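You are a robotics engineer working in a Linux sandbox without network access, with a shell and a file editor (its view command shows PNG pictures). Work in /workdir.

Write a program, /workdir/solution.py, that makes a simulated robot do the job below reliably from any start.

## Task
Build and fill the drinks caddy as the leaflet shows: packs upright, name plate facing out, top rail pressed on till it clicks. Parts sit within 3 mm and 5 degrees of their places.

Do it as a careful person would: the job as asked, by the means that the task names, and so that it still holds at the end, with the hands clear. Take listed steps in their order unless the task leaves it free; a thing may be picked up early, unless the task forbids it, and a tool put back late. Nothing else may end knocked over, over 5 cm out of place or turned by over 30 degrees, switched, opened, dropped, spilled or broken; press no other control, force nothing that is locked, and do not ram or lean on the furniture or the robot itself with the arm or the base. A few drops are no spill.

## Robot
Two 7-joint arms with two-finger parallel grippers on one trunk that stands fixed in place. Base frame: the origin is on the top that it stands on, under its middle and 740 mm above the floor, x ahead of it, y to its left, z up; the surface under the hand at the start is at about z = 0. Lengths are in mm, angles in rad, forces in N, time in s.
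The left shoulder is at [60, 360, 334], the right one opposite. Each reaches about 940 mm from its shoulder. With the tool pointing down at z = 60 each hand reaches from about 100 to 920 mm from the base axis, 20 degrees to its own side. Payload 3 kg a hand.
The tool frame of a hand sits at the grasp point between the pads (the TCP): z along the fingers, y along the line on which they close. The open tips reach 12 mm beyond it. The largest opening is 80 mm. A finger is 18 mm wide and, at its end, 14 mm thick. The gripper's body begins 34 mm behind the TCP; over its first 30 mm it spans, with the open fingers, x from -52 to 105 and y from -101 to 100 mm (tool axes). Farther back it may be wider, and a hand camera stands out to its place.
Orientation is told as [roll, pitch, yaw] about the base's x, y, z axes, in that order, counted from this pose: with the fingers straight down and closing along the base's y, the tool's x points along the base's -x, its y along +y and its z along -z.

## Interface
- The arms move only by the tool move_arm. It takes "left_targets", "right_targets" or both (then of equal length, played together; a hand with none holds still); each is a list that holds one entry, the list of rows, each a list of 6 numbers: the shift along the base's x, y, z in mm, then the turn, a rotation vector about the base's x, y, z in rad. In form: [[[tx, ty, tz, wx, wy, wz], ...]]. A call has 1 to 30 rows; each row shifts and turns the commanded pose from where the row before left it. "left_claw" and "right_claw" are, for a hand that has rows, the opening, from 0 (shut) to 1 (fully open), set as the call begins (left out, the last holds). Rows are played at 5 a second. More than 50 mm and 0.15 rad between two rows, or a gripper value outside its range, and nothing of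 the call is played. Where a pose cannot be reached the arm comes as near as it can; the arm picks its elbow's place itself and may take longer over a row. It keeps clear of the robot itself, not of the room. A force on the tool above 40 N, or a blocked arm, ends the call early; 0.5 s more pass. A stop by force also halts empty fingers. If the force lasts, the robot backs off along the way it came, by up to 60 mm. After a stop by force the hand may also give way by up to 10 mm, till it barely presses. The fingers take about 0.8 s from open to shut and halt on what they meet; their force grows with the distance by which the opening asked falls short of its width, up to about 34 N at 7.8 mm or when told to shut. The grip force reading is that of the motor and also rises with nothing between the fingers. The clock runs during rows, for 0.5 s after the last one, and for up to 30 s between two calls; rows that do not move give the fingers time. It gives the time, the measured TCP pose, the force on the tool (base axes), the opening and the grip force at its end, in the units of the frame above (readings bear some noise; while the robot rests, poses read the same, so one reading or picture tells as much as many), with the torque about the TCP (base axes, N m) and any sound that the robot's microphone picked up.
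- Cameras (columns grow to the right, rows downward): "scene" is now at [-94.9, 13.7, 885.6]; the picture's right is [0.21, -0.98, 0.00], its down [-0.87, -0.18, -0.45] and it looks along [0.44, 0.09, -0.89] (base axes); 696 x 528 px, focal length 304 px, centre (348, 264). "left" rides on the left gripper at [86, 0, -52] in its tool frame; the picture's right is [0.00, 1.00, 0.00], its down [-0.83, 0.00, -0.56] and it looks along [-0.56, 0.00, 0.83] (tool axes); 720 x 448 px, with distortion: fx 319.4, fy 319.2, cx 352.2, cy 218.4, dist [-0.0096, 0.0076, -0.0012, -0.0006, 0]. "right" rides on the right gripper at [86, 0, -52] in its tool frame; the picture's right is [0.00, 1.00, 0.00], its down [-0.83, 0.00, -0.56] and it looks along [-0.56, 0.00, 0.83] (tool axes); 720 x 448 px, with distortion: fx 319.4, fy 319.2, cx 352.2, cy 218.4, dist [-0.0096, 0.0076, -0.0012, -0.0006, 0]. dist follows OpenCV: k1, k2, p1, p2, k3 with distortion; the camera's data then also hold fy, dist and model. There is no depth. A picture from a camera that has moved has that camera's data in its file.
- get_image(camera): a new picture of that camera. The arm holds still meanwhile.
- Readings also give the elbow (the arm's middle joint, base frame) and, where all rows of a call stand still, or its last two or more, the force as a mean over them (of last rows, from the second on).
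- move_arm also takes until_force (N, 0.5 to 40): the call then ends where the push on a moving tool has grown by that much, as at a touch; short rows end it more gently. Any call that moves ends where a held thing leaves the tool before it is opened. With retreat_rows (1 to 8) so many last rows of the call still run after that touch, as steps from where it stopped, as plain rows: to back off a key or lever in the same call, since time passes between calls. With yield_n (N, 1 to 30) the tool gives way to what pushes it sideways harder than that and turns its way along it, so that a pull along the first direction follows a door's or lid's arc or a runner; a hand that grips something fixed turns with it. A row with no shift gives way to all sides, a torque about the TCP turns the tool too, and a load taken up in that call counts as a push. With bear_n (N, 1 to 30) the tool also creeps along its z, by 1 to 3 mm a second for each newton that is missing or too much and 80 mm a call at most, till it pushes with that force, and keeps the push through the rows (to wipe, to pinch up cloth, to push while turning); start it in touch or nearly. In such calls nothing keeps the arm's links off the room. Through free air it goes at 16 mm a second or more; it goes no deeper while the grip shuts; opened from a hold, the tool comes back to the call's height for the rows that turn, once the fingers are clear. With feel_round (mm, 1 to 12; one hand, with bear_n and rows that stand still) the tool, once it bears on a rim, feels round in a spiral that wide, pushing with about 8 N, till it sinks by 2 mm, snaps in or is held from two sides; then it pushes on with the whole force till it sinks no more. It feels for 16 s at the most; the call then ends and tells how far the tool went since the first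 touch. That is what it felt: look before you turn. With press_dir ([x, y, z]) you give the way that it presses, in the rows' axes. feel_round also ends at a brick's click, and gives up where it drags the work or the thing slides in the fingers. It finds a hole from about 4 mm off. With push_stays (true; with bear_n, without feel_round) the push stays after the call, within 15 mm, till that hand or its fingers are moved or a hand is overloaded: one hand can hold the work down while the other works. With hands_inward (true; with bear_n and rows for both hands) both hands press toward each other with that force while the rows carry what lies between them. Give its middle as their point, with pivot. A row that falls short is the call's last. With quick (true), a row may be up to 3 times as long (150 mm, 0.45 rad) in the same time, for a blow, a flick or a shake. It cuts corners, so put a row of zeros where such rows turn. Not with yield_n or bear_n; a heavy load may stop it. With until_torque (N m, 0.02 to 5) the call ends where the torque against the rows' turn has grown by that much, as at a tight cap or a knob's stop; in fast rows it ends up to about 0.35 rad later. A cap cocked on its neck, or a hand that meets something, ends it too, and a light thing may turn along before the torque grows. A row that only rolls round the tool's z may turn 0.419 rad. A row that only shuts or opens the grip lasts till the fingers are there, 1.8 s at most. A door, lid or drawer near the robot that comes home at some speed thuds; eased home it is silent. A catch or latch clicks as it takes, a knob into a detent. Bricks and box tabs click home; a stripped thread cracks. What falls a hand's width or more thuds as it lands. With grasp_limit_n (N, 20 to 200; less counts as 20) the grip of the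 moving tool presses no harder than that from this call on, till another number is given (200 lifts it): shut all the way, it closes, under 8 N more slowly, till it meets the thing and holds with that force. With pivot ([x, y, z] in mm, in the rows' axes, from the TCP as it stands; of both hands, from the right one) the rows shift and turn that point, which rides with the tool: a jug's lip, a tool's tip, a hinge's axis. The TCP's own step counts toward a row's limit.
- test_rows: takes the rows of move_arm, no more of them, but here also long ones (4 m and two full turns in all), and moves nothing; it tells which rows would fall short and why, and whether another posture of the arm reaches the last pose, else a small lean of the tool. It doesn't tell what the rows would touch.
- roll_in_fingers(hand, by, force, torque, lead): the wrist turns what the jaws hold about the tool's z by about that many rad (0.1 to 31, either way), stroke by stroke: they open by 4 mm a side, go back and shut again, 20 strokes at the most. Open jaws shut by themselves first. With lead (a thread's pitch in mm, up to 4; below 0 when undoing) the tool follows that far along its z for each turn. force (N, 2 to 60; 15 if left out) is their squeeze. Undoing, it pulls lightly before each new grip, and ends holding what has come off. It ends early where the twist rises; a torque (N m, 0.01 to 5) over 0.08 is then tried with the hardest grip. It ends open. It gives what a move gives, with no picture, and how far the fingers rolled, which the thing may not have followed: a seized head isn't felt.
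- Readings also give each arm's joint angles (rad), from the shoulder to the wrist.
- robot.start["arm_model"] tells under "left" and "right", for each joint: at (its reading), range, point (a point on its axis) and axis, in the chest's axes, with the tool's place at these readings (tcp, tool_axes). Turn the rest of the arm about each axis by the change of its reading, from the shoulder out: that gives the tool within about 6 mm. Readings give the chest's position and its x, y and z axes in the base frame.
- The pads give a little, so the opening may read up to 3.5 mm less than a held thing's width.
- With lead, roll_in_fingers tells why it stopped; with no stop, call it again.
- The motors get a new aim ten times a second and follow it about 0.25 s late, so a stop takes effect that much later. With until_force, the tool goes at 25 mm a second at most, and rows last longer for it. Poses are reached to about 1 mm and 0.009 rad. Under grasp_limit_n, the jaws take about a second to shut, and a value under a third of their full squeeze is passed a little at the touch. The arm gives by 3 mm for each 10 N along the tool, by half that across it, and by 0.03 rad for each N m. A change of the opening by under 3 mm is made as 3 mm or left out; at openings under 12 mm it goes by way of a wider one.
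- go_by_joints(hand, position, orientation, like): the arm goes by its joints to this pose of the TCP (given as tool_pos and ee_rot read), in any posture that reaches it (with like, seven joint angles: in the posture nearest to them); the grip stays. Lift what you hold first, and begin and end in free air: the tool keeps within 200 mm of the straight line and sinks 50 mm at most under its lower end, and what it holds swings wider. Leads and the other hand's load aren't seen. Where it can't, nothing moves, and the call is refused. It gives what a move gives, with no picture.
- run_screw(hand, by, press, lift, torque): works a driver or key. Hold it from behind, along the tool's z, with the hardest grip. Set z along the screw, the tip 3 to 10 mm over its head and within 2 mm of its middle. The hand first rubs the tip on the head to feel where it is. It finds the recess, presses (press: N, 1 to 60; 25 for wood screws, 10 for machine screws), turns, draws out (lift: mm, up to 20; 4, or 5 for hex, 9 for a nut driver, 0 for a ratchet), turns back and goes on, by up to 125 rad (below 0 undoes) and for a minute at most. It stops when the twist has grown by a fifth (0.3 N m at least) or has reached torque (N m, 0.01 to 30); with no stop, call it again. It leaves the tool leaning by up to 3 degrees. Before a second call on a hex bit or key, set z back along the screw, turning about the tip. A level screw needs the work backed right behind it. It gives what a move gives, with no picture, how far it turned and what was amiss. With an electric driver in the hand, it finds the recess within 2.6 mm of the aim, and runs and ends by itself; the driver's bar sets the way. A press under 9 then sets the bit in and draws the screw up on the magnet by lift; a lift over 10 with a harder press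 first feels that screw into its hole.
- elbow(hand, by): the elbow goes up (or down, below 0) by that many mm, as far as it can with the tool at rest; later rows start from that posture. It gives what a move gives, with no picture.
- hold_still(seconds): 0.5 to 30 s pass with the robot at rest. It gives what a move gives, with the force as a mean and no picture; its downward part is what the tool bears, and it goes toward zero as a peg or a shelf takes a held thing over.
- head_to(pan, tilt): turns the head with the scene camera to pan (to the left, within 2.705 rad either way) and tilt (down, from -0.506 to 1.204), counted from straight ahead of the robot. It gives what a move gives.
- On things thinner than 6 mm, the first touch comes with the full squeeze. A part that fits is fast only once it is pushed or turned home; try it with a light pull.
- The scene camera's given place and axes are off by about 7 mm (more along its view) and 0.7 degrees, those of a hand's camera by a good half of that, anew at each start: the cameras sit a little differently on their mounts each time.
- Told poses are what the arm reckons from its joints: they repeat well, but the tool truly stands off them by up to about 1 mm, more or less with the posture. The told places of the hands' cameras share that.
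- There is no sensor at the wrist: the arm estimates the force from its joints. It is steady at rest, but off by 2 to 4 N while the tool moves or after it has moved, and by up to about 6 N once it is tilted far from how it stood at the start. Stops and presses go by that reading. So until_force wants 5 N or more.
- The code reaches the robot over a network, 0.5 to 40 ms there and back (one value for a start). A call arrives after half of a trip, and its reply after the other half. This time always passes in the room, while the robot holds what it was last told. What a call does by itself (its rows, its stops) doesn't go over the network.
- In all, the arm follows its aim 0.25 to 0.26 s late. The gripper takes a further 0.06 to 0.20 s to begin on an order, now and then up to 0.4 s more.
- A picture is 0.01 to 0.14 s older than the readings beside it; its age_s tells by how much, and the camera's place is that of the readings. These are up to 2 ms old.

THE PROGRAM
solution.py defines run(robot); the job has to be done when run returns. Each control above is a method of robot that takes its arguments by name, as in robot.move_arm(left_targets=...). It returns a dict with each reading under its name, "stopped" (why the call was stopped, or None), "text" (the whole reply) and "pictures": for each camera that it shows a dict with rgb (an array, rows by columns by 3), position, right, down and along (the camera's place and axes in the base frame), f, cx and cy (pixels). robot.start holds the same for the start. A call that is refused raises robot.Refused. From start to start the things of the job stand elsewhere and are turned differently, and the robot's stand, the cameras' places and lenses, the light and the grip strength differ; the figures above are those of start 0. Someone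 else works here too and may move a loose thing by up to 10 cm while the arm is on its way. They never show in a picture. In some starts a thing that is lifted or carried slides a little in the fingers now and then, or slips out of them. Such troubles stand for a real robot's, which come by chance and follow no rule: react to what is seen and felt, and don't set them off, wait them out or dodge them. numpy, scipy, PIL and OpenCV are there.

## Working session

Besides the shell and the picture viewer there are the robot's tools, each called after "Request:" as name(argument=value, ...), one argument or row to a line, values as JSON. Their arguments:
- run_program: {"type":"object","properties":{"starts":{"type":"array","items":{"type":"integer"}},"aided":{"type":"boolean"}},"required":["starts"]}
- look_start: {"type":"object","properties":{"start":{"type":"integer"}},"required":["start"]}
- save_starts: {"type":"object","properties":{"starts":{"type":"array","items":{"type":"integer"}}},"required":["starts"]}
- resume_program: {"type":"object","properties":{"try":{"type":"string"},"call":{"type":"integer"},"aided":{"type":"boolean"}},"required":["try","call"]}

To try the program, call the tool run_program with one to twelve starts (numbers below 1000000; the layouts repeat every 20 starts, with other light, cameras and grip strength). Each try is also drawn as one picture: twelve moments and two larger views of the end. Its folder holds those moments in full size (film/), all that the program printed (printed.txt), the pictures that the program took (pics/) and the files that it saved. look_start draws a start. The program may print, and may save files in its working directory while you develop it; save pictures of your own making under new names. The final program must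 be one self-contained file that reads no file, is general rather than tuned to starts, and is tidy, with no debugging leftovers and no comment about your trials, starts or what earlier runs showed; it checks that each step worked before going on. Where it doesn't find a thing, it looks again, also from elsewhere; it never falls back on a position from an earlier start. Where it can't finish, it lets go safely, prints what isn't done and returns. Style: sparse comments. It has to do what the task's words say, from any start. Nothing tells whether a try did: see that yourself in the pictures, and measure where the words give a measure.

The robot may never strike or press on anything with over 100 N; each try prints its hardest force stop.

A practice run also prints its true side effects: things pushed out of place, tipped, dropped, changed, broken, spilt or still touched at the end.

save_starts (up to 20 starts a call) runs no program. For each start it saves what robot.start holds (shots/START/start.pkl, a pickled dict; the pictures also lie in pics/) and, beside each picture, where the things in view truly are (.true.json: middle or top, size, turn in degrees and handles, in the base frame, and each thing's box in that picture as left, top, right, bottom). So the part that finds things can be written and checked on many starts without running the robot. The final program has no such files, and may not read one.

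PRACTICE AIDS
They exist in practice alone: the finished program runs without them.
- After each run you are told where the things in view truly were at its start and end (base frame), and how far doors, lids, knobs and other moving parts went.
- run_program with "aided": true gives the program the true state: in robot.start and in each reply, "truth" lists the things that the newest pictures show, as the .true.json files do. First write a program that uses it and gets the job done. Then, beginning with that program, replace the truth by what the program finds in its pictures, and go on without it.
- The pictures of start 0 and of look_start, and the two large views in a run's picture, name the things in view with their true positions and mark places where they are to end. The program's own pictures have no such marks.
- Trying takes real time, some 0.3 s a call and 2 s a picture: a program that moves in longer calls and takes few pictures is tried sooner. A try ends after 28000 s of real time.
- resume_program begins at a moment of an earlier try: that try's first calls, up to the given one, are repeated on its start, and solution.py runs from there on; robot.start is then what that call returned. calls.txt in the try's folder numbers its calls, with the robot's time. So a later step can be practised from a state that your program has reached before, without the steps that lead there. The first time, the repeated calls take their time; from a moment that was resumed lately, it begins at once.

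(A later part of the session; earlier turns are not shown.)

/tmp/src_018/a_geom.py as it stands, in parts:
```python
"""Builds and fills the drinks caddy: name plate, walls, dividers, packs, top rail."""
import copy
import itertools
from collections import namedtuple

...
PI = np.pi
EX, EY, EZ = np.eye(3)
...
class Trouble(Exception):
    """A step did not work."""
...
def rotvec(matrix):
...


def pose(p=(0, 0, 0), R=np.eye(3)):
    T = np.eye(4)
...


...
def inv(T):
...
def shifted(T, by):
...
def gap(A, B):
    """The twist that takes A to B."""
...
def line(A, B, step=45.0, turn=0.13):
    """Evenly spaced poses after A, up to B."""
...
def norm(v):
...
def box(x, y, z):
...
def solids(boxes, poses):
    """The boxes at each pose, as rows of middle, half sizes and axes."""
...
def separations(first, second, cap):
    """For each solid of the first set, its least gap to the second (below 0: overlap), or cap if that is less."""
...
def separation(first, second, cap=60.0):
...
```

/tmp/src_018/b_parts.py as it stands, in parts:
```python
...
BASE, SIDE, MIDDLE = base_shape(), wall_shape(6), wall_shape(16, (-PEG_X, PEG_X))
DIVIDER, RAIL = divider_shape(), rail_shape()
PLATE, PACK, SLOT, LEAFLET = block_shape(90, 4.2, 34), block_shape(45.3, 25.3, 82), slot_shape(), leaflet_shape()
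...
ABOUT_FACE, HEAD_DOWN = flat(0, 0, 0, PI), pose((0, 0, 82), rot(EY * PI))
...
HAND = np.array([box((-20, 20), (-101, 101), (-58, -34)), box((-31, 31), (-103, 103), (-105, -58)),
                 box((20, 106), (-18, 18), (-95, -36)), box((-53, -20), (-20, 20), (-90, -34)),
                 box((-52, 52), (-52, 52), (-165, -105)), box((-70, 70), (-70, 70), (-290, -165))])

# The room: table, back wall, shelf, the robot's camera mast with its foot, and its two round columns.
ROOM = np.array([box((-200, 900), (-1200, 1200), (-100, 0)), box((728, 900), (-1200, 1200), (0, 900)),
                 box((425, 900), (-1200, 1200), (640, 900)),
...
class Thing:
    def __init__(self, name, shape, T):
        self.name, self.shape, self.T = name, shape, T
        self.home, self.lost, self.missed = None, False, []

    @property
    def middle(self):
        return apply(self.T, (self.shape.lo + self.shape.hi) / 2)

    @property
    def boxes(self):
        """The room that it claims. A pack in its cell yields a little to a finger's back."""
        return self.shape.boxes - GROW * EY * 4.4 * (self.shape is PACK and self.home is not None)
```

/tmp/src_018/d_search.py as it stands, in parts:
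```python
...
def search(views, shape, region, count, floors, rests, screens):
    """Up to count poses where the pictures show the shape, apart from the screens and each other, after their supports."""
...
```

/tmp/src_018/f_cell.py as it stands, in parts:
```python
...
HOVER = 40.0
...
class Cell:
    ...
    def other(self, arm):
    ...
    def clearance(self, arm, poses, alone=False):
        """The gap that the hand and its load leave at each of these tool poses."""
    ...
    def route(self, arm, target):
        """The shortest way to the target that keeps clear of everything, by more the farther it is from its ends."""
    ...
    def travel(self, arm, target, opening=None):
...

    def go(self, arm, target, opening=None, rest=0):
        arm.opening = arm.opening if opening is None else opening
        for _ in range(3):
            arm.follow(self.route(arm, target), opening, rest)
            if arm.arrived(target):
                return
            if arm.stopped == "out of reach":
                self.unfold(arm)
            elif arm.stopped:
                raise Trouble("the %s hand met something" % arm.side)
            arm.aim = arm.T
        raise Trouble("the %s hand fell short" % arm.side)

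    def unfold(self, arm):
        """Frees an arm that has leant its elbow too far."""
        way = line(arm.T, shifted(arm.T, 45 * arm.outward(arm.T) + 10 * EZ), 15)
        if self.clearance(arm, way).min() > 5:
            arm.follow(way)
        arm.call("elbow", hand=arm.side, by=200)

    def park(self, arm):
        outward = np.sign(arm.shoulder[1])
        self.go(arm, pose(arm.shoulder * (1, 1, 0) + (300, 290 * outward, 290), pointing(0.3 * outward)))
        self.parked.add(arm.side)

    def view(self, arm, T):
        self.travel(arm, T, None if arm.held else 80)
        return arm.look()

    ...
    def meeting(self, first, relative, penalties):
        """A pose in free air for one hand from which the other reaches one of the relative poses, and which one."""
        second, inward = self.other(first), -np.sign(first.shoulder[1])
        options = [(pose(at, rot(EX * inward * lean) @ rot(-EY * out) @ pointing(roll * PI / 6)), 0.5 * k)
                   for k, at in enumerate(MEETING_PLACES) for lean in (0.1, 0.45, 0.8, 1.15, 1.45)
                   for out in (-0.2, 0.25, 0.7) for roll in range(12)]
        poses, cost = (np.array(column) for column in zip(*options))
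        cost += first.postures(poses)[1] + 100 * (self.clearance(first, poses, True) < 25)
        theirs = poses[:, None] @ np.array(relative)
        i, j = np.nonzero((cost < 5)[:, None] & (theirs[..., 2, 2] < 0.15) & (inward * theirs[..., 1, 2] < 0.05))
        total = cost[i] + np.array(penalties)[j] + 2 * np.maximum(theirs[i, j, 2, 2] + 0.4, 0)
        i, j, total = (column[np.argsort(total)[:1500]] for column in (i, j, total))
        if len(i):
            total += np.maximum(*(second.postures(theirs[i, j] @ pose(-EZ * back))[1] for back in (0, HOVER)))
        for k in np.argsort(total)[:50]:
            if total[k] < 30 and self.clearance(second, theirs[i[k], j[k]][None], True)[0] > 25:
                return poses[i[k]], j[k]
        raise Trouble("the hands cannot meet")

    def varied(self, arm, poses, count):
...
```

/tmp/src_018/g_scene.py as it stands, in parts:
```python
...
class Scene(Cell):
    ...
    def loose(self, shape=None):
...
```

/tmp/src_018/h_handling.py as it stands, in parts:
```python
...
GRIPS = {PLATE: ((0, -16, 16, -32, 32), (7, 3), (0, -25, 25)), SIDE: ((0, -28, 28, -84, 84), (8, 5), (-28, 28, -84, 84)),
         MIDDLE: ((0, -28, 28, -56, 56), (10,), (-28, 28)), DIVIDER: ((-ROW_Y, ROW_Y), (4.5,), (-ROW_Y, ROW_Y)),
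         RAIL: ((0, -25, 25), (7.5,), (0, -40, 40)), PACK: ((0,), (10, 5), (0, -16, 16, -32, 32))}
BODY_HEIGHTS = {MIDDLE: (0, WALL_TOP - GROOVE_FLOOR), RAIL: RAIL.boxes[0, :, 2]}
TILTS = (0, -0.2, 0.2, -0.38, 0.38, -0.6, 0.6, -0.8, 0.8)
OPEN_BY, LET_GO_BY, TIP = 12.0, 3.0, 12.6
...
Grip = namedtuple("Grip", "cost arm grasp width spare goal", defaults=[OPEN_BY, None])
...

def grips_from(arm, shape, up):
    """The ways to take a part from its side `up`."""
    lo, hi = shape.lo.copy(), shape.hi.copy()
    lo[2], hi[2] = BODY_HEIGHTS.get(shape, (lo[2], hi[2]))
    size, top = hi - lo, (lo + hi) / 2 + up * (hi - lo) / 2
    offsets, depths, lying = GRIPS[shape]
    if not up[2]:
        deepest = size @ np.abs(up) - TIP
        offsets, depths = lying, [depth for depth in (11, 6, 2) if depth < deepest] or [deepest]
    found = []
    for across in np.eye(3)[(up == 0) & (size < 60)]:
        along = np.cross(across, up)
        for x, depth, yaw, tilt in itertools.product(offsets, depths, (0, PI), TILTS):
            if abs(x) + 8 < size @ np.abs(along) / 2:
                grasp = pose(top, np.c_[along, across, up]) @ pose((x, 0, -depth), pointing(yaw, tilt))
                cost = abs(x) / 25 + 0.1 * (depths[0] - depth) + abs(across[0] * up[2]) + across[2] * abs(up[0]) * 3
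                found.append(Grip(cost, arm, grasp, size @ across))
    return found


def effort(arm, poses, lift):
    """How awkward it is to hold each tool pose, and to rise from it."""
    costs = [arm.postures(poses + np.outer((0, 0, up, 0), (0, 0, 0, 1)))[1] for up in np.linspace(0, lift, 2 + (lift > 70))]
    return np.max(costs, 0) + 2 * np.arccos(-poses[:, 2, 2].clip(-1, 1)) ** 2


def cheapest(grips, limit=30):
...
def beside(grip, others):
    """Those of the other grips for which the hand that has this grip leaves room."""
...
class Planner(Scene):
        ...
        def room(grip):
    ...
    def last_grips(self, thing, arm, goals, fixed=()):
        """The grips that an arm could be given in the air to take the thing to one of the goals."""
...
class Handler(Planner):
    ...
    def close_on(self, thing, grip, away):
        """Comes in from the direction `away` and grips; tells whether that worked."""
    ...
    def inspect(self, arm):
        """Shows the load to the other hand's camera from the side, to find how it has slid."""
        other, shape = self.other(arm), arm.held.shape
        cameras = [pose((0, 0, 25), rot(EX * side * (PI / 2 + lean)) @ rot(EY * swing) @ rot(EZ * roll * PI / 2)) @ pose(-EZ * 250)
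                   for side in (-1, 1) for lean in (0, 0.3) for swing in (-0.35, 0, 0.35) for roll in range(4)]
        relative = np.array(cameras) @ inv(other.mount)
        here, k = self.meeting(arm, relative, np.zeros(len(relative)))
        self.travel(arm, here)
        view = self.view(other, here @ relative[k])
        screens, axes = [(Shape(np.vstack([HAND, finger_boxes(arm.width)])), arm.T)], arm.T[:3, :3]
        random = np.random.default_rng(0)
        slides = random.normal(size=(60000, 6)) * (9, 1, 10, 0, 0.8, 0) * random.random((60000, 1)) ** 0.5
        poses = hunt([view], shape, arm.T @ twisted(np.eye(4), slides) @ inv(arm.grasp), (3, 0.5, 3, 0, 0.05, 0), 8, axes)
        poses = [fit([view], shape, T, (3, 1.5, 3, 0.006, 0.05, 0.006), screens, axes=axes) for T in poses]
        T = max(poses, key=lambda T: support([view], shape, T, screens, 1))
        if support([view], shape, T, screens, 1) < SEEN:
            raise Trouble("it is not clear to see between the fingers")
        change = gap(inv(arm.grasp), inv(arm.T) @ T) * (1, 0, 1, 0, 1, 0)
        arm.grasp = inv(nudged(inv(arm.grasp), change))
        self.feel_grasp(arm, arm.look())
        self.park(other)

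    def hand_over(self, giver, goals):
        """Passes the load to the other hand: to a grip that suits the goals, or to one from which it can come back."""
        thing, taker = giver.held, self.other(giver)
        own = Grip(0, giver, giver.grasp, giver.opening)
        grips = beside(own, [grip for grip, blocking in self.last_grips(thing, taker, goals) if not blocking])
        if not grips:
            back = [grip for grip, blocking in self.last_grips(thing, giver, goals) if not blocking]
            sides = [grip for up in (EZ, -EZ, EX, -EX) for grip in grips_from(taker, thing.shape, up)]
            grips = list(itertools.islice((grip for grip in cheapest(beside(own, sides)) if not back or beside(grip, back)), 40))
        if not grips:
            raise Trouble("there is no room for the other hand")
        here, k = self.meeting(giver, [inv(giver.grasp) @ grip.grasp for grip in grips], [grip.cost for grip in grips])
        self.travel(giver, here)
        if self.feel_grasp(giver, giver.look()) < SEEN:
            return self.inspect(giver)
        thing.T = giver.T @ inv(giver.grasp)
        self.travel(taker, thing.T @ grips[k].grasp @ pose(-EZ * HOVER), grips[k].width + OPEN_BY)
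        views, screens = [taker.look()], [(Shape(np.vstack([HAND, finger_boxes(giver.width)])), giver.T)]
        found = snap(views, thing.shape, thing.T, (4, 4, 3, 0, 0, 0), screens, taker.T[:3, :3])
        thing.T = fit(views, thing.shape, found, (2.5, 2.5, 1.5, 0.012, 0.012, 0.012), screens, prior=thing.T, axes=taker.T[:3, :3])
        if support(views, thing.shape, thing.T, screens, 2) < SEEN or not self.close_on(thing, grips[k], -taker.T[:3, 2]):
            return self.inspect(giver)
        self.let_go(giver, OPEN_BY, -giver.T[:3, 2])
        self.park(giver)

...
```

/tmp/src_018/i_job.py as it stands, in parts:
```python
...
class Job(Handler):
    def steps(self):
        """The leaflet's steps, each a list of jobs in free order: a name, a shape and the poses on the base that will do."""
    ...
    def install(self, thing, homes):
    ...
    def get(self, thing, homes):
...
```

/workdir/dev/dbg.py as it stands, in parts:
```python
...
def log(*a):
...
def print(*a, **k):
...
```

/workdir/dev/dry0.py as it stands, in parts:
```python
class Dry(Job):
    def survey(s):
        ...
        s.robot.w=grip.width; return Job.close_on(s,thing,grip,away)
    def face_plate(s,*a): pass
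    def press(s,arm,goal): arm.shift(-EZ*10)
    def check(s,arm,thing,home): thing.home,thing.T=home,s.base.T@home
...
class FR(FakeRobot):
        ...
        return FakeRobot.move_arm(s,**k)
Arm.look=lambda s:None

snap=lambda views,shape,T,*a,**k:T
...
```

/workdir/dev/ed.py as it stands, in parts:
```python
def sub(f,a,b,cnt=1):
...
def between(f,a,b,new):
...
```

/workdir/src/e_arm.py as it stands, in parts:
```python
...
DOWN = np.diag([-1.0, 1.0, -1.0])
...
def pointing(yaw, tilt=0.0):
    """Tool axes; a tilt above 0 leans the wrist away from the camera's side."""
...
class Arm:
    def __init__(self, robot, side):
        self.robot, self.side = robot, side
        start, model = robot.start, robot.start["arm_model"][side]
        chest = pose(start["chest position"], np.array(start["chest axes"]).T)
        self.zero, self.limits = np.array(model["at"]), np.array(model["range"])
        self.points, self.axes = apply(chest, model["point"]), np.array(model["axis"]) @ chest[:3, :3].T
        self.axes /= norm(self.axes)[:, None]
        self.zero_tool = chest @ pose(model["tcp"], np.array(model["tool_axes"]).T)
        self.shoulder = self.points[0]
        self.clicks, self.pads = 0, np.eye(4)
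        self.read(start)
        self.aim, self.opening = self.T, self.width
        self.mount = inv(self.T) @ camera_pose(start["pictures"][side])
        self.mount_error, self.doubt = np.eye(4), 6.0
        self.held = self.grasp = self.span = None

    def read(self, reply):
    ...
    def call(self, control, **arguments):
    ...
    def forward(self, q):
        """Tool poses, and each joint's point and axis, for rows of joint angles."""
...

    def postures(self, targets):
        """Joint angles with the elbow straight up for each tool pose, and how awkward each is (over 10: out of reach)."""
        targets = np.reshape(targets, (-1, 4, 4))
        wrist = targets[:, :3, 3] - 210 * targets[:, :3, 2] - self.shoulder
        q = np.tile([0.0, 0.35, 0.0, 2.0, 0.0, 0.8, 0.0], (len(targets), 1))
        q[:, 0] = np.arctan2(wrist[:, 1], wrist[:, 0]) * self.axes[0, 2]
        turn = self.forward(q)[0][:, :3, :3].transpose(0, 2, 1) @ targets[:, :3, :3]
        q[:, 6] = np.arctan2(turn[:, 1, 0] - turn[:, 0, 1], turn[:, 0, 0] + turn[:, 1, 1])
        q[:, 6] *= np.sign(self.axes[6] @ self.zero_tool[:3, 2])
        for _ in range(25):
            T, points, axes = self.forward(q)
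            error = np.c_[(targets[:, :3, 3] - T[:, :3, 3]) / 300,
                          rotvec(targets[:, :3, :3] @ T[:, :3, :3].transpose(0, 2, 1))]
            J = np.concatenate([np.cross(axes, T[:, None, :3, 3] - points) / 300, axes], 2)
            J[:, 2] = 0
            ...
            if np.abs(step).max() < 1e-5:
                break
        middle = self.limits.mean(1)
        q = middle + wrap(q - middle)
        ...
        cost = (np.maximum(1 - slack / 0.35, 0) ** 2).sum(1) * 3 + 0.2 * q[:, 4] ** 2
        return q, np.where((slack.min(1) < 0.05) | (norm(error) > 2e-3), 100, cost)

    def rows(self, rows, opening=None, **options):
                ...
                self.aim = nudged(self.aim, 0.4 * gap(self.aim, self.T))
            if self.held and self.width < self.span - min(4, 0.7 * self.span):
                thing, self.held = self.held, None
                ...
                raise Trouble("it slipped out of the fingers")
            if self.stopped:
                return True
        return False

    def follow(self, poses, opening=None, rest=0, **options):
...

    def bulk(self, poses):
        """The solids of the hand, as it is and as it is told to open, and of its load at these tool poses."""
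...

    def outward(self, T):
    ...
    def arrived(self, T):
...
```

```bash
cd /workdir && cat > /tmp/e.py <<'E'
from ed import *
sub('a_geom.py','import copy\n','import copy\nimport functools\n')
between('e_arm.py','    def postures(self, targets):','        middle = self.limits.mean(1)','''    def solve(self, q, targets):
        """The joint angles near q that give the tool poses with the third joint left as it is, and which of them do."""
        for _ in range(25):
            T, points, axes = self.forward(q)
            error = np.c_[(targets[:, :3, 3] - T[:, :3, 3]) / 300,
                          rotvec(targets[:, :3, :3] @ T[:, :3, :3].transpose(0, 2, 1))]
            J = np.concatenate([np.cross(axes, T[:, None, :3, 3] - points) / 300, axes], 2)
            J[:, 2] = 0
            step = (J @ np.linalg.solve(J.transpose(0, 2, 1) @ J + 1e-3 * np.eye(6), error[..., None]))[..., 0]
            q = q + step / np.maximum(1, np.abs(step).max(1, keepdims=True) / 0.35)
            if np.abs(step).max() < 1e-5:
                break
        return q, norm(error) < 2e-3

    def postures(self, targets):
        """Joint angles with the elbow straight up for each tool pose, and how awkward each is (over 10: out of reach)."""
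        targets = np.reshape(targets, (-1, 4, 4))
        wrist = targets[:, :3, 3] - 210 * targets[:, :3, 2] - self.shoulder
        q = np.tile([0.0, 0.35, 0.0, 2.0, 0.0, 0.8, 0.0], (len(targets), 1))
        q[:, 0] = np.arctan2(wrist[:, 1], wrist[:, 0]) * self.axes[0, 2]
        turn = self.forward(q)[0][:, :3, :3].transpose(0, 2, 1) @ targets[:, :3, :3]
        q[:, 6] = np.arctan2(turn[:, 1, 0] - turn[:, 0, 1], turn[:, 0, 0] + turn[:, 1, 1])
        q[:, 6] *= np.sign(self.axes[6] @ self.zero_tool[:3, 2])
        q, solved = self.solve(q, targets)
        _, points, axes = self.forward(q)
''')
sub('e_arm.py','np.where((slack.min(1) < 0.05) | (norm(error) > 2e-3), 100, cost)','np.where(solved & (slack.min(1) > 0.05), cost, 100)')
sub('e_arm.py','''    def bulk(self, poses):''','''    def straighten(self, room):
        """Brings an elbow that has drifted aside back upright, in steps that move the tool by less than the room."""
        for _ in range(8):
            if abs(self.q[2]) < 0.3:
                return
            turn = self.q[2] / np.ceil(abs(self.q[2]) / 0.6)
            q, solved = self.solve(self.q[None] + (turn, 0, -turn, 0, 0, 0, 0), self.forward(self.q[None])[0])
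            way = self.forward(np.linspace(self.q, q[0], 5))[0][:, :3, 3]
            within = ((q > self.limits[:, 0]) & (q < self.limits[:, 1] - 0.02)).all()
            if not (solved[0] and within and norm(way - way[0]).max() < room):
                return
            told = self.aim @ inv(self.pads)
            self.call("go_by_joints", hand=self.side, position=told[:3, 3].tolist(), like=q[0].tolist(),
                      orientation=Rotation.from_matrix(told[:3, :3] @ DOWN).as_euler("xyz").tolist())
            self.check_hold()

    def check_hold(self):
        if self.held and self.width < self.span - min(4, 0.7 * self.span):
            thing, self.held = self.held, None
            thing.T, thing.lost = self.T @ inv(self.grasp), True
            raise Trouble("it slipped out of the fingers")

    def bulk(self, poses):''')
between('e_arm.py','            if self.held and self.width < self.span','            if self.stopped:\n                return True','            self.check_hold()\n')
E
PYTHONPATH=dev python3 /tmp/e.py
cat > /tmp/t.py <<'E'
import re
r=FR(3); j=Dry(r); a=j.arms['right']
Q=[]
for l in open('runs/018_start53/log.txt'):
    if 'move_arm' in l: h=l.split('move_arm')[1].split()[0]
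    m=re.search(r' q \[(.*?)\]',l)
    if m and 'lag' in l and h=='r': Q.append([float(x) for x in m.group(1).split()])
Q=np.array(Q)
for q0 in Q[::9]:
    if abs(q0[2])<.3: continue
    s=''; q1=q0
    for _ in range(8):
        if abs(q1[2])<.3: break
        turn=q1[2]/np.ceil(abs(q1[2])/0.6)
        q,ok=a.solve(q1[None]+(turn,0,-turn,0,0,0,0),a.forward(q1[None])[0])
        W=a.forward(np.linspace(q1,q[0],5))[0]; way=W[:,:3,3]
        s+=' | %s %.1fmm %.1fdeg q2 %.2f q4 %.2f'%(ok[0],norm(way-way[0]).max(),np.degrees(norm(gap(W[0],W[2])[3:])),q[0,1],q[0,3]); q1=q[0]
    print(q0,s)
E
dev/r.sh dev/fake.py dev/dry0.py /tmp/t.py
```

```text
[-0.37 -0.37 -0.39  2.55 -0.17  0.94 -0.33]  | True 3.0mm 0.3deg q2 -0.34 q4 2.55
[0.56 0.48 0.38 1.98 0.67 0.94 0.96]  | True 5.2mm 0.6deg q2 0.45 q4 1.96
[-0.11 -0.07  0.48  2.76 -0.08  0.62 -0.32]  | True 0.8mm 0.1deg q2 -0.06 q4 2.76
[ 0.05 -0.01  0.56  2.92  1.56  0.31 -2.5 ]  | True 0.2mm 0.0deg q2 -0.01 q4 2.92
[ 0.35  0.77  0.67  1.94 -0.1   0.91 -2.22]  | True 7.7mm 1.1deg q2 0.65 q4 1.94 | True 5.5mm 0.7deg q2 0.62 q4 1.92
[ 0.35  0.78  0.67  1.94 -0.12  0.9  -2.21]  | True 7.8mm 1.1deg q2 0.66 q4 1.94 | True 5.6mm 0.8deg q2 0.63 q4 1.92
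[ 0.33  0.8   0.7   1.94 -0.14  0.91 -2.19]  | True 8.9mm 1.3deg q2 0.67 q4 1.94 | True 6.1mm 0.8deg q2 0.64 q4 1.92
[ 0.32  0.8   0.7   1.94 -0.15  0.91 -2.18]  | True 8.9mm 1.3deg q2 0.67 q4 1.94 | True 6.1mm 0.8deg q2 0.64 q4 1.92
[ 0.3   0.81  0.72  1.94 -0.16  0.91 -2.19]  | True 9.6mm 1.4deg q2 0.67 q4 1.94 | True 6.5mm 0.9deg q2 0.63 q4 1.92
[ 0.27  0.82  0.76  1.94 -0.2   0.93 -2.14]  | True 10.9mm 1.6deg q2 0.66 q4 1.94 | True 7.1mm 1.0deg q2 0.62 q4 1.92
[ 0.26  0.83  0.77  1.95 -0.21  0.92 -2.15]  | True 11.5mm 1.7deg q2 0.66 q4 1.95 | True 7.3mm 1.0deg q2 0.62 q4 1.93
[ 0.26  0.84  0.77  1.95 -0.22  0.91 -2.14]  | True 11.7mm 1.7deg q2 0.67 q4 1.95 | True 7.5mm 1.0deg q2 0.63 q4 1.93
[ 0.22  0.87  0.81  1.93 -0.27  0.94 -2.11]  | True 13.4mm 2.0deg q2 0.68 q4 1.93 | True 8.3mm 1.1deg q2 0.63 q4 1.92
[ 0.15  0.77  0.9   1.97 -0.22  1.01 -2.11]  | True 14.8mm 2.1deg q2 0.56 q4 1.97 | True 8.1mm 1.1deg q2 0.51 q4 1.96
[ 0.18  0.9   0.85  1.93 -0.33  0.94 -2.08]  | True 15.6mm 2.3deg q2 0.68 q4 1.94 | True 9.2mm 1.3deg q2 0.63 q4 1.92
[ 0.17  0.89  0.86  1.94 -0.33  0.94 -2.07]  | True 15.8mm 2.3deg q2 0.67 q4 1.95 | True 9.2mm 1.3deg q2 0.62 q4 1.93
[ 0.15  0.93  0.9   1.93 -0.38  0.96 -2.03]  | True 18.3mm 2.7deg q2 0.68 q4 1.94 | True 10.3mm 1.4deg q2 0.62 q4 1.92
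[ 0.14  0.94  0.9   1.92 -0.38  0.97 -2.04]  | True 18.3mm 2.7deg q2 0.69 q4 1.93 | True 10.4mm 1.4deg q2 0.63 q4 1.91
```

```bash
cd /workdir && cat > /tmp/e.py <<'E'
from ed import *
between('e_arm.py','    def straighten(self, room):','    def check_hold(self):','''    @property
    def twisted(self):
        return abs(self.q[2]) > 1.3

    def straighten(self, room):
        """Brings an elbow that has drifted aside back upright, in steps that move the tool by less than the room."""
        if self.twisted:
            self.call("elbow", hand=self.side, by=200)
        for third in (2.4, 1.9, 1.25, 0.8, 0.4, 0):
            if abs(self.q[2]) < max(third + 0.15, 0.35):
                continue
            turn = self.q[2] - np.sign(self.q[2]) * third
            q, solved = self.solve(self.q[None] + (turn, 0, -turn, 0, 0, 0, 0), self.forward(self.q[None])[0])
            way = self.forward(np.linspace(self.q, q[0], 5))[0][:, :3, 3]
            within = ((q > self.limits[:, 0]) & (q < self.limits[:, 1] - 0.02)).all()
            if not (solved[0] and within and norm(way - way[0]).max() < room):
                return
            told = self.aim @ inv(self.pads)
            self.call("go_by_joints", hand=self.side, position=told[:3, 3].tolist(), like=q[0].tolist(),
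                      orientation=Rotation.from_matrix(told[:3, :3] @ DOWN).as_euler("xyz").tolist())
            self.check_hold()

''')
sub('e_arm.py','''        self.clicks, self.pads = 0, np.eye(4)
''','''        # Out of the way, with the upper arm upright: there the elbow can be turned back from any posture.
        self.berth = self.forward(np.array([[0.75 * np.sign(self.shoulder[1]), 0, 0, 2.17, 0, PI - 2.17, 0]]))[0][0]
        self.clicks, self.pads = 0, np.eye(4)
''')
between('f_cell.py','    def go(self, arm, target','    def view(self, arm, T):','''    def go(self, arm, target, opening=None, rest=0):
        arm.opening = arm.opening if opening is None else opening
        for _ in range(3):
            if arm.twisted and target is not arm.berth:
                self.go(arm, arm.berth, opening)
            arm.follow(self.route(arm, target), opening, rest)
            if arm.arrived(target):
                return arm.straighten(self.clearance(arm, [target])[0] - 5)
            if arm.stopped == "out of reach":
                self.unfold(arm)
            elif arm.stopped:
                raise Trouble("the %s hand met something" % arm.side)
            arm.aim = arm.T
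        raise Trouble("the %s hand fell short" % arm.side)

    def unfold(self, arm):
        """Frees an arm that has leant its elbow too far."""
        way = line(arm.T, shifted(arm.T, 45 * arm.outward(arm.T) + 10 * EZ), 15)
        if self.clearance(arm, way).min() > 5:
            arm.follow(way)
        arm.call("elbow", hand=arm.side, by=200)

    def park(self, arm):
        self.go(arm, arm.berth)
        self.parked.add(arm.side)

''')
sub('f_cell.py','''                return poses[i[k]], j[k]
        raise Trouble("the hands cannot meet")
''','''                return poses[i[k]], j[k]
        return None, None
''')
between('h_handling.py','def grips_from(arm, shape, up):','def effort(','''@functools.lru_cache(maxsize=None)
def grasps(shape, up):
    """The ways to take a part from its side `up`, with the hand's body and its camera clear of the part."""
    up, lo, hi = np.array(up), shape.lo.copy(), shape.hi.copy()
    lo[2], hi[2] = BODY_HEIGHTS.get(shape, (lo[2], hi[2]))
    size, top = hi - lo, (lo + hi) / 2 + up * (hi - lo) / 2
    offsets, depths, lying = GRIPS[shape]
    if not up[2]:
        deepest = size @ np.abs(up) - TIP
        offsets, depths = lying, [depth for depth in (11, 6, 2) if depth < deepest] or [deepest]
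    found, body = [], solids(shape.boxes, np.eye(4))
    for across in np.eye(3)[(up == 0) & (size < 60)]:
        along = np.cross(across, up)
        for x, depth, yaw, tilt in itertools.product(offsets, depths, (0, PI), TILTS):
            grasp = pose(top, np.c_[along, across, up]) @ pose((x, 0, -depth), pointing(yaw, tilt))
            room = separations(solids(HAND, grasp), body, 20)
            if abs(x) + 8 < size @ np.abs(along) / 2 and room.min() > 3 and separation(solids(LENS, grasp), body) > 0:
                cost = abs(x) / 25 + 0.1 * (depths[0] - depth) + abs(across[0] * up[2]) + across[2] * abs(up[0]) * 3
                found.append((cost, grasp, size @ across))
    return found


def grips_from(arm, shape, up):
    return [Grip(cost, arm, grasp, width) for cost, grasp, width in grasps(shape, tuple(up))]


''')
sub('b_parts.py','''
# The room: table''','''# The room that the hand's camera needs to see what is held.
LENS = np.array([box((70, 100), (-10, 10), (-60, -20))])

# The room: table''')
sub('h_handling.py','''        self.travel(arm, here)
        view = self.view(other''','''        if here is None:
            raise Trouble("it cannot be shown to the other hand")
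        self.travel(arm, here)
        view = self.view(other''')
between('h_handling.py','    def hand_over(self, giver, goals):','        self.travel(giver, here)','''    def passing(self, giver, goals):
        """Where to offer the load, and the other hand's grip: one that suits the goals, or one from which it can come back."""
        def unblocked(arm):
            return [grip for grip, blocking in self.last_grips(thing, arm, goals) if not blocking]

        def returning():
            back = unblocked(giver)
            sides = [grip for up in (EZ, -EZ, EX, -EX) for grip in grips_from(taker, thing.shape, up)]
            return list(itertools.islice((grip for grip in cheapest(beside(own, sides)) if not back or beside(grip, back)), 60))

        thing, taker, own = giver.held, self.other(giver), Grip(0, giver, giver.grasp, giver.opening)
        for options in (lambda: beside(own, unblocked(taker)), returning):
            grips = options()
            if grips:
                here, k = self.meeting(giver, [inv(giver.grasp) @ grip.grasp for grip in grips], [grip.cost for grip in grips])
                if here is not None:
                    return here, grips[k]
        raise Trouble("the hands cannot meet")

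    def hand_over(self, giver, goals):
        thing, taker = giver.held, self.other(giver)
        here, grip = self.passing(giver, goals)
''')
sub('h_handling.py','thing.T @ grips[k].grasp @ pose(-EZ * HOVER), grips[k].width + OPEN_BY','thing.T @ grip.grasp @ pose(-EZ * HOVER), grip.width + OPEN_BY')
sub('h_handling.py','self.close_on(thing, grips[k], -taker','self.close_on(thing, grip, -taker')
E
PYTHONPATH=dev python3 /tmp/e.py
cat > /tmp/t.py <<'E'
r=FR(3); j=Dry(r)
for a in j.arms.values(): print(a.berth[:3,3], a.berth[:3,:3].round(2).tolist(), a.postures([a.berth]))
for nm,sh in (('PLATE',PLATE),('SIDE',SIDE),('MIDDLE',MIDDLE),('DIV',DIVIDER),('RAIL',RAIL),('PACK',PACK)):
  for up in (EZ,EX,EY):
    g=grasps(sh,tuple(up)); d={}
    for c,G,w in g:
        tilt=round(float(np.arcsin(-G[:3,0]@up)),2); d[tilt]=d.get(tilt,0)+1
    print(nm,up,len(g),sorted(d.items()))
E
dev/r.sh dev/fake.py dev/dry0.py /tmp/t.py
```

```text
[450.804  -3.914 294.687] [[-0.73, 0.68, -0.0], [0.68, 0.73, 0.0], [0.0, 0.0, -1.0]] (array([[ 0.75 , -0.   ,  0.   ,  2.17 , -0.   ,  0.972,  0.   ]]), array([0.]))
[ 451.088 -724.04   294.676] [[-0.73, 0.68, -0.0], [0.68, 0.73, 0.0], [0.0, -0.0, -1.0]] (array([[-0.75 , -0.   ,  0.   ,  2.17 , -0.   ,  0.972,  0.   ]]), array([0.]))
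PLATE [0. 0. 1.] 132 [(-0.8, 8), (-0.6, 10), (-0.38, 20), (-0.2, 20), (0.0, 20), (0.2, 18), (0.38, 16), (0.6, 12), (0.8, 8)]
PLATE [1. 0. 0.] 54 [(-0.8, 6), (-0.6, 6), (-0.38, 6), (-0.2, 6), (0.0, 6), (0.2, 6), (0.38, 6), (0.6, 6), (0.8, 6)]
PLATE [0. 1. 0.] 50 [(-0.8, 4), (-0.6, 6), (-0.38, 6), (-0.2, 6), (0.0, 6), (0.2, 6), (0.38, 6), (0.6, 6), (0.8, 4)]
SIDE [0. 0. 1.] 76 [(-0.6, 4), (-0.38, 20), (-0.2, 20), (0.0, 20), (0.2, 4), (0.38, 4), (0.6, 4)]
SIDE [1. 0. 0.] 0 []
SIDE [0. 1. 0.] 48 [(-0.8, 2), (-0.6, 8), (-0.38, 8), (-0.2, 8), (0.0, 8), (0.2, 8), (0.38, 2), (0.6, 2), (0.8, 2)]
MIDDLE [0. 0. 1.] 18 [(-0.2, 8), (0.0, 8), (0.2, 2)]
MIDDLE [1. 0. 0.] 0 []
MIDDLE [0. 1. 0.] 12 [(-0.38, 4), (-0.2, 4), (0.0, 4)]
DIV [0. 0. 1.] 26 [(-0.8, 2), (-0.6, 2), (-0.38, 4), (-0.2, 4), (0.0, 4), (0.2, 4), (0.38, 2), (0.6, 2), (0.8, 2)]
DIV [1. 0. 0.] 0 []
DIV [0. 1. 0.] 28 [(-0.8, 2), (-0.6, 4), (-0.38, 4), (-0.2, 4), (0.0, 4), (0.2, 4), (0.38, 2), (0.6, 2), (0.8, 2)]
RAIL [0. 0. 1.] 22 [(-0.38, 6), (-0.2, 6), (0.0, 6), (0.2, 2), (0.38, 2)]
RAIL [1. 0. 0.] 0 []
RAIL [0. 1. 0.] 24 [(-0.38, 6), (-0.2, 6), (0.0, 6), (0.2, 2), (0.38, 2), (0.6, 2)]
PACK [0. 0. 1.] 72 [(-0.8, 8), (-0.6, 8), (-0.38, 8), (-0.2, 8), (0.0, 8), (0.2, 8), (0.38, 8), (0.6, 8), (0.8, 8)]
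PACK [1. 0. 0.] 198 [(-0.8, 14), (-0.6, 16), (-0.38, 26), (-0.2, 30), (0.0, 30), (0.2, 26), (0.38, 24), (0.6, 18), (0.8, 14)]
PACK [0. 1. 0.] 198 [(-0.8, 14), (-0.6, 16), (-0.38, 26), (-0.2, 30), (0.0, 30), (0.2, 26), (0.38, 24), (0.6, 18), (0.8, 14)]
```

```bash
cd /workdir && sed -i 's/\[\[0.75 \* np.sign(self.shoulder\[1\]), 0, 0/[[0.75 * np.sign(self.shoulder[1] * self.axes[0, 2]), 0, 0/' src/e_arm.py && grep -hE "TAKE (long|thick|middle|top)|grasp (long|middle|top)|closed|PRINT" runs/018_start49/log.txt | cut -c1-200 | head -40; grep -hE "TAKE (long|middle|top)" runs/01[78]*/log.txt | sed -e 's/.*TAKE//' -e 's/\[[^]]*\] grasp//' -e 's/ w .*//' | sort | uniq -c
```

```text
[53 142s r310] closed True [ -0.3   0.   72.  180.  -11.6 180. ]
[65 163s r356] closed True [  0.4  -0.   25.9 180.  -21.6  -0. ]
[78 190s r421] TAKE long side left [287.8 483.8   9.6   0.   -0.   95.5] grasp [ 28.    0.   49.  180.   11.5  -0. ] w 6.0 cost 3.6 goal [321.1 253.1  10.9   0.    0.    1.8]
[84 209s r443] closed True [ 29.   -0.   48.5 180.   11.5  -0. ]
[87 216s r459] grasp long side pic 31 sup 0.81 change in tool [0.24 0.08 0.15 0.01 0.05 0.1 ] at [321.1 252.2 141.6  -0.1  -0.2   1.7] truth long side [322.0, 253.0, 168.0] d=[-1.  -0.7  0.6] yaw -178
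[89 222s r474] grasp long side pic 32 sup 0.81 change in tool [ 0.01 -0.06  0.08  0.04  0.01  0.02] at [318.8 254.8  28.5   0.1  -0.2   1.7] truth long side [320.0, 255.0, 55.0] d=[-1.3 -0.2  0.5] yaw
[98 236s r507] TAKE long side left [223.1 477.5   9.8   0.    0.   95.5] grasp [  0.    0.   46.  180.  -45.8 180. ] w 6.0 cost 2.7 goal [321.7 171.6  10.2   0.    0.    1.7]
[104 253s r530] closed False [ 28.8   0.1  48.7 180.   11.6   0.1]
[104 253s r530] TAKE long side left [222.9 478.4   9.9  -0.    0.   95.6] grasp [ 28.    0.   46.  180.   34.4  -0. ] w 6.0 cost 4.8 goal [321.7 171.6  10.2   0.    0.    1.7]
[109 264s r544] closed True [ 27.8   0.   46.5 180.   34.2  -0. ]
[112 270s r559] grasp long side pic 36 sup 0.00 change in tool [ 0. -0.  0.  0. -0.  0.] at [321.4 171.5 139.6  -0.1  -0.4   1.8] truth long side [322.0, 172.0, 166.0] d=[-0.7 -0.5  0.6] yaw -178.0 ti
[112 270s r559] PRINT long side: it may have slid in the fingers
[116 281s r596] grasp long side pic 38 sup 0.00 change in tool [ 0.  0. -0. -0.  0.  0.] at [ 576.4 -193.   148.3  -16.4  -42.4   41.1] truth long side [558.0, -199.0, 167.0] d=[0.3 0.2 0.4] yaw -139.
[119 296s r618] grasp long side pic 39 sup 0.00 change in tool [ 0.  0. -0.  0. -0.  0.] at [321.5 170.8 140.6  -0.1  -0.1   1.7] truth long side [321.0, 172.0, 167.0] d=[ 0.5 -1.1  0.6] yaw -178.0 ti
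[119 296s r618] PRINT long side: it may have slid in the fingers
[123 308s r658] grasp long side pic 41 sup 0.00 change in tool [0. 0. 0. 0. 0. 0.] at [ 576.4 -193.5  148.4  -16.6  -42.1   41. ] truth long side [558.0, -199.0, 167.0] d=[ 0.3 -0.1  0.6] yaw -139.0 t
[126 322s r685] grasp long side pic 42 sup 0.00 change in tool [ 0.  0.  0. -0. -0. -0.] at [321.  170.9 140.9  -0.   -0.2   2.2] truth long side [321.0, 172.0, 167.0] d=[-0.  -1.1  0.9] yaw -178.0 ti
[126 322s r685] PRINT long side: it may have slid in the fingers
[130 335s r726] grasp long side pic 44 sup 0.00 change in tool [ 0. -0.  0.  0.  0. -0.] at [ 576.4 -194.   148.6  -16.5  -42.2   40.9] truth long side [558.0, -199.0, 167.0] d=[ 0.3 -0.6  0.8] yaw -1
[133 349s r748] grasp long side pic 45 sup 0.00 change in tool [ 0. -0.  0. -0. -0. -0.] at [320.9 170.5 140.9  -0.1  -0.2   1.8] truth long side [321.0, 171.0, 167.0] d=[-0.2 -0.5  0.9] yaw -178.0 ti
[133 349s r748] PRINT long side: it may have slid in the fingers
[137 361s r787] grasp long side pic 47 sup 0.00 change in tool [ 0. -0.  0. -0. -0. -0.] at [ 576.6 -194.   148.3  -16.7  -42.2   41.1] truth long side [558.0, -199.0, 167.0] d=[ 0.5 -0.6  0.5] yaw -1
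[140 376s r814] grasp long side pic 48 sup 0.00 change in tool [ 0. -0.  0. -0.  0. -0.] at [321.2 170.9 141.5  -0.   -0.    1.8] truth long side [321.0, 172.0, 168.0] d=[ 0.2 -1.1  0.5] yaw -178.0 ti
[140 376s r814] PRINT long side: it may have slid in the fingers
[144 388s r858] grasp long side pic 50 sup 0.00 change in tool [ 0.  0.  0.  0. -0. -0.] at [ 576.6 -193.6  148.   -16.2  -41.8   40.9] truth long side [559.0, -199.0, 167.0] d=[-0.4 -0.3  0.4] yaw -1
[147 402s r880] grasp long side pic 51 sup 0.00 change in tool [ 0. -0.  0.  0.  0.  0.] at [320.9 171.  140.5  -0.2  -0.1   1.8] truth long side [321.0, 172.0, 167.0] d=[-0.1 -0.9  0.5] yaw -178.0 ti
[147 402s r880] PRINT long side: it may have slid in the fingers
[151 414s r917] grasp long side pic 53 sup 0.00 change in tool [ 0. -0.  0. -0. -0.  0.] at [ 576.7 -193.8  148.2  -16.6  -42.    41.2] truth long side [558.0, -199.0, 167.0] d=[ 0.6 -0.4  0.5] yaw -1
[154 429s r943] grasp long side pic 54 sup 0.00 change in tool [ 0. -0.  0. -0.  0. -0.] at [321.3 170.4 141.    0.1  -0.2   1.9] truth long side [321.0, 171.0, 168.0] d=[ 0.2 -0.6 -0. ] yaw -178.0 ti
[154 429s r943] PRINT long side: it may have slid in the fingers
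[158 440s r984] grasp long side pic 56 sup 0.00 change in tool [ 0.  0.  0.  0. -0.  0.] at [ 576.5 -193.3  148.1  -16.4  -41.8   41. ] truth long side [558.0, -199.0, 167.0] d=[0.4 0.2 0.4] yaw -139.
[161 454s r1013] grasp long side pic 57 sup 0.00 change in tool [ 0. -0.  0. -0.  0. -0.] at [321.8 170.3 140.9  -0.1  -0.3   1.7] truth long side [321.0, 171.0, 167.0] d=[ 0.6 -0.6  0.9] yaw -178.0 t
[161 454s r1013] PRINT long side: it may have slid in the fingers
[161 454s r1013] PRINT Not finished: the long side would not go in
      1  long side left  [  0.    0.   46.  180.   34.4  -0. ]
      4  long side left  [  0.    0.   46.  180.  -34.4 180. ]
      2  long side left  [  0.    0.   46.  180.  -45.8 180. ]
      3  long side left  [  0.    0.   49.  180.  -11.5 180. ]
      1  long side left  [ 28.    0.   46.  180.   34.4  -0. ]
      1  long side left  [ 28.    0.   46.  180.  -21.8 180. ]
      1  long side left  [ 28.    0.   46.  180.  -34.4 180. ]
      1  long side left  [ 28.    0.   49.  180.   11.5  -0. ]
      3  long side left  [ 28.    0.   49.  180.  -11.5 180. ]
      5  middle wall left  [  0.    0.   44.  180.  -11.5 180. ]
      1  middle wall left  [ 28.    0.   44.  180.  -11.5 180. ]
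      4  top rail left  [  0.    0.   64.9 180.  -11.5 180. ]
      1  top rail left  [  0.    0.   64.9 180.  -21.8 180. ]
```

```bash
cd /workdir && cat > /tmp/e.py <<'E'
from ed import *
sub('b_parts.py','box((70, 100), (-10, 10), (-60, -20))','box((70, 100), (-10, 10), (-60, -30))')
sub('b_parts.py','box((-53, -20), (-20, 20), (-90, -34))','box((-53, -20), (-20, 20), (-90, -45))')
sub('h_handling.py','''            room = separations(solids(HAND, grasp), body, 20)
            if abs(x) + 8 < size @ np.abs(along) / 2 and room.min() > 3 and separation(solids(LENS, grasp), body) > 0:
''','''            if abs(x) + 8 < size @ np.abs(along) / 2 and separation(solids(np.vstack([HAND, LENS]), grasp), body) > 1:
''')
E
PYTHONPATH=dev python3 /tmp/e.py; dev/r.sh dev/fake.py dev/dry0.py /tmp/t.py | grep -E "0. 0. 1.\]|array" | cut -c1-200
python3 - <<'E'
s=open('/workdir/dev/dry0.py').read()
s=s.replace("    def face_plate(s,*a): pass\n","    def face_plate(s,plate):\n        if s.face: plate.T=plate.T@ABOUT_FACE; s.face=0\n")
s=s.replace("Arm.look=lambda s:None","Arm.look=lambda s:None\nDry.face=int(os.environ.get('FACE',0))")
open('/workdir/dev/dry0.py','w').write(s)
E
cat > /tmp/t2.py <<'E'
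for n in range(20):
  for face in (0,1):
    t0=time.time(); r=FR(n); j=Dry(r); j.n=n; j.log=[]; j.alt=0; j.flip=1; j.face=face; j.survey()
    try:
        task=j.steps()[0][0]; j.install(j.loose(PLATE)[0],task[2])
    except Trouble as e: print('FAIL',e)
    print(n,face,'%.0fs'%(time.time()-t0),''.join(j.log),flush=True)
E
OMP_NUM_THREADS=1 timeout 550 dev/r.sh dev/fake.py dev/dry0.py /tmp/t2.py
```

```text
[450.437 724.156 294.687] [[-0.73, -0.68, -0.0], [-0.68, 0.73, -0.0], [0.0, 0.0, -1.0]] (array([[-0.75 , -0.   ,  0.   ,  2.17 , -0.   ,  0.972,  0.   ]]), array([0.]))
[ 451.088 -724.04   294.676] [[-0.73, 0.68, -0.0], [0.68, 0.73, 0.0], [0.0, -0.0, -1.0]] (array([[-0.75 , -0.   ,  0.   ,  2.17 , -0.   ,  0.972,  0.   ]]), array([0.]))
PLATE [0. 0. 1.] 148 [(-0.8, 12), (-0.6, 18), (-0.38, 20), (-0.2, 20), (0.0, 20), (0.2, 20), (0.38, 16), (0.6, 12), (0.8, 10)]
SIDE [0. 0. 1.] 106 [(-0.8, 4), (-0.6, 12), (-0.38, 20), (-0.2, 20), (0.0, 20), (0.2, 20), (0.38, 4), (0.6, 4), (0.8, 2)]
MIDDLE [0. 0. 1.] 28 [(-0.38, 6), (-0.2, 10), (0.0, 10), (0.2, 2)]
DIV [0. 0. 1.] 28 [(-0.8, 2), (-0.6, 4), (-0.38, 4), (-0.2, 4), (0.0, 4), (0.2, 4), (0.38, 2), (0.6, 2), (0.8, 2)]
RAIL [0. 0. 1.] 26 [(-0.38, 6), (-0.2, 6), (0.0, 6), (0.2, 6), (0.38, 2)]
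PACK [0. 0. 1.] 72 [(-0.8, 8), (-0.6, 8), (-0.38, 8), (-0.2, 8), (0.0, 8), (0.2, 8), (0.38, 8), (0.6, 8), (0.8, 8)]
0 0 3s nam(0.8,x32;c6)>0.8;1 
0 1 7s ora/L(0.0;c0)>asidenam/L(0.4;c4)>0.4;0 
1 0 13s ber/L(0.2;c0)>asidenam(0.8,x32;c8)>0.8;1 
1 1 16s cha/L(0.0;c0)>asidecoc/L(0.2;c0)>asidemin/L(0.4;c1)>asidenam/L(0.4;c4)>0.4;0 
2 0 5s coc(0.2;c0)>asidenam(0.4;c2)>0.4;0 
2 1 5s coc(0.2;c0)>asidenam(0.4;c1)>0.4;0 
3 0 8s ber/L(0.0;c0)>asidenam(0.8,x32;c8)>0.8;1 
3 1 12s cof/L(0.0;c1)>asidecoc/L(0.2;c0)>asidenam/L(0.4;c4)>0.4;0 
4 0 12s coc/L(0.0;c0)>asidecof/L(0.2;c0)>asidenam(0.4;c2)>0.4;0 
4 1 13s lem/L(0.0;c0)>asideber/L(0.2;c0)>asidenam(0.4;c3)>0.4;0 Traceback (most recent call last):
  File "/tmp/_r8179.py", line 2067, in <module>
    task=j.steps()[0][0]; j.install(j.loose(PLATE)[0],task[2])
                          ~~~~~~~~~^^^^^^^^^^^^^^^^^^^^^^^^^^^
  File "/tmp/_r8179.py", line 1740, in install
    self.get(thing, homes)
    ~~~~~~~~^^^^^^^^^^^^^^
  File "/tmp/_r8179.py", line 1757, in get
    if not self.fetch(thing, lambda: self.goals(homes)):
           ~~~~~~~~~~^^^^^^^^^^^^^^^^^^^^^^^^^^^^^^^^^^
  File "/tmp/_r8179.py", line 1517, in fetch
    self.set_aside(blocking[0], (*waiting, thing))
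    ~~~~~~~~~~~~~~^^^^^^^^^^^^^^^^^^^^^^^^^^^^^^^^
  File "/tmp/_r8179.py", line 1653, in set_aside
    if self.fetch(pack, goals, waiting):
       ~~~~~~~~~~^^^^^^^^^^^^^^^^^^^^^^
  File "/tmp/_r8179.py", line 1518, in fetch
    elif self.take(thing, grip):
         ~~~~~~~~~^^^^^^^^^^^^^
  File "/tmp/_r8179.py", line 2037, in take
    r=Job.take(s,thing,grip); a=thing.T@grip.grasp
  File "/tmp/_r8179.py", line 1525, in take
    self.travel(arm, shifted(thing.T @ grip.grasp, EZ * HOVER), grip.width + grip.spare)
    ~~~~~~~~~~~^^^^^^^^^^^^^^^^^^^^^^^^^^^^^^^^^^^^^^^^^^^^^^^^^^^^^^^^^^^^^^^^^^^^^^^^^
  File "/tmp/_r8179.py", line 1065, in travel
    self.park(other)
    ~~~~~~~~~^^^^^^^
  File "/tmp/_r8179.py", line 1092, in park
    self.go(arm, arm.berth)
    ~~~~~~~^^^^^^^^^^^^^^^^
  File "/tmp/_r8179.py", line 1076, in go
    return arm.straighten(self.clearance(arm, [target])[0] - 5)
           ~~~~~~~~~~~~~~^^^^^^^^^^^^^^^^^^^^^^^^^^^^^^^^^^^^^^
  File "/tmp/_r8179.py", line 937, in straighten
    self.call("go_by_joints", hand=self.side, position=told[:3, 3].tolist(), like=q[0].tolist(),
    ~~~~~~~~~^^^^^^^^^^^^^^^^^^^^^^^^^^^^^^^^^^^^^^^^^^^^^^^^^^^^^^^^^^^^^^^^^^^^^^^^^^^^^^^^^^^
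              orientation=Rotation.from_matrix(told[:3, :3] @ DOWN).as_euler("xyz").tolist())
              ^^^^^^^^^^^^^^^^^^^^^^^^^^^^^^^^^^^^^^^^^^^^^^^^^^^^^^^^^^^^^^^^^^^^^^^^^^^^^^^
  File "/tmp/_r8179.py", line 832, in call
    reply = getattr(self.robot, control)(**arguments)
            ~~~~~~~^^^^^^^^^^^^^^^^^^^^^
AttributeError: 'FR' object has no attribute 'go_by_joints'
```

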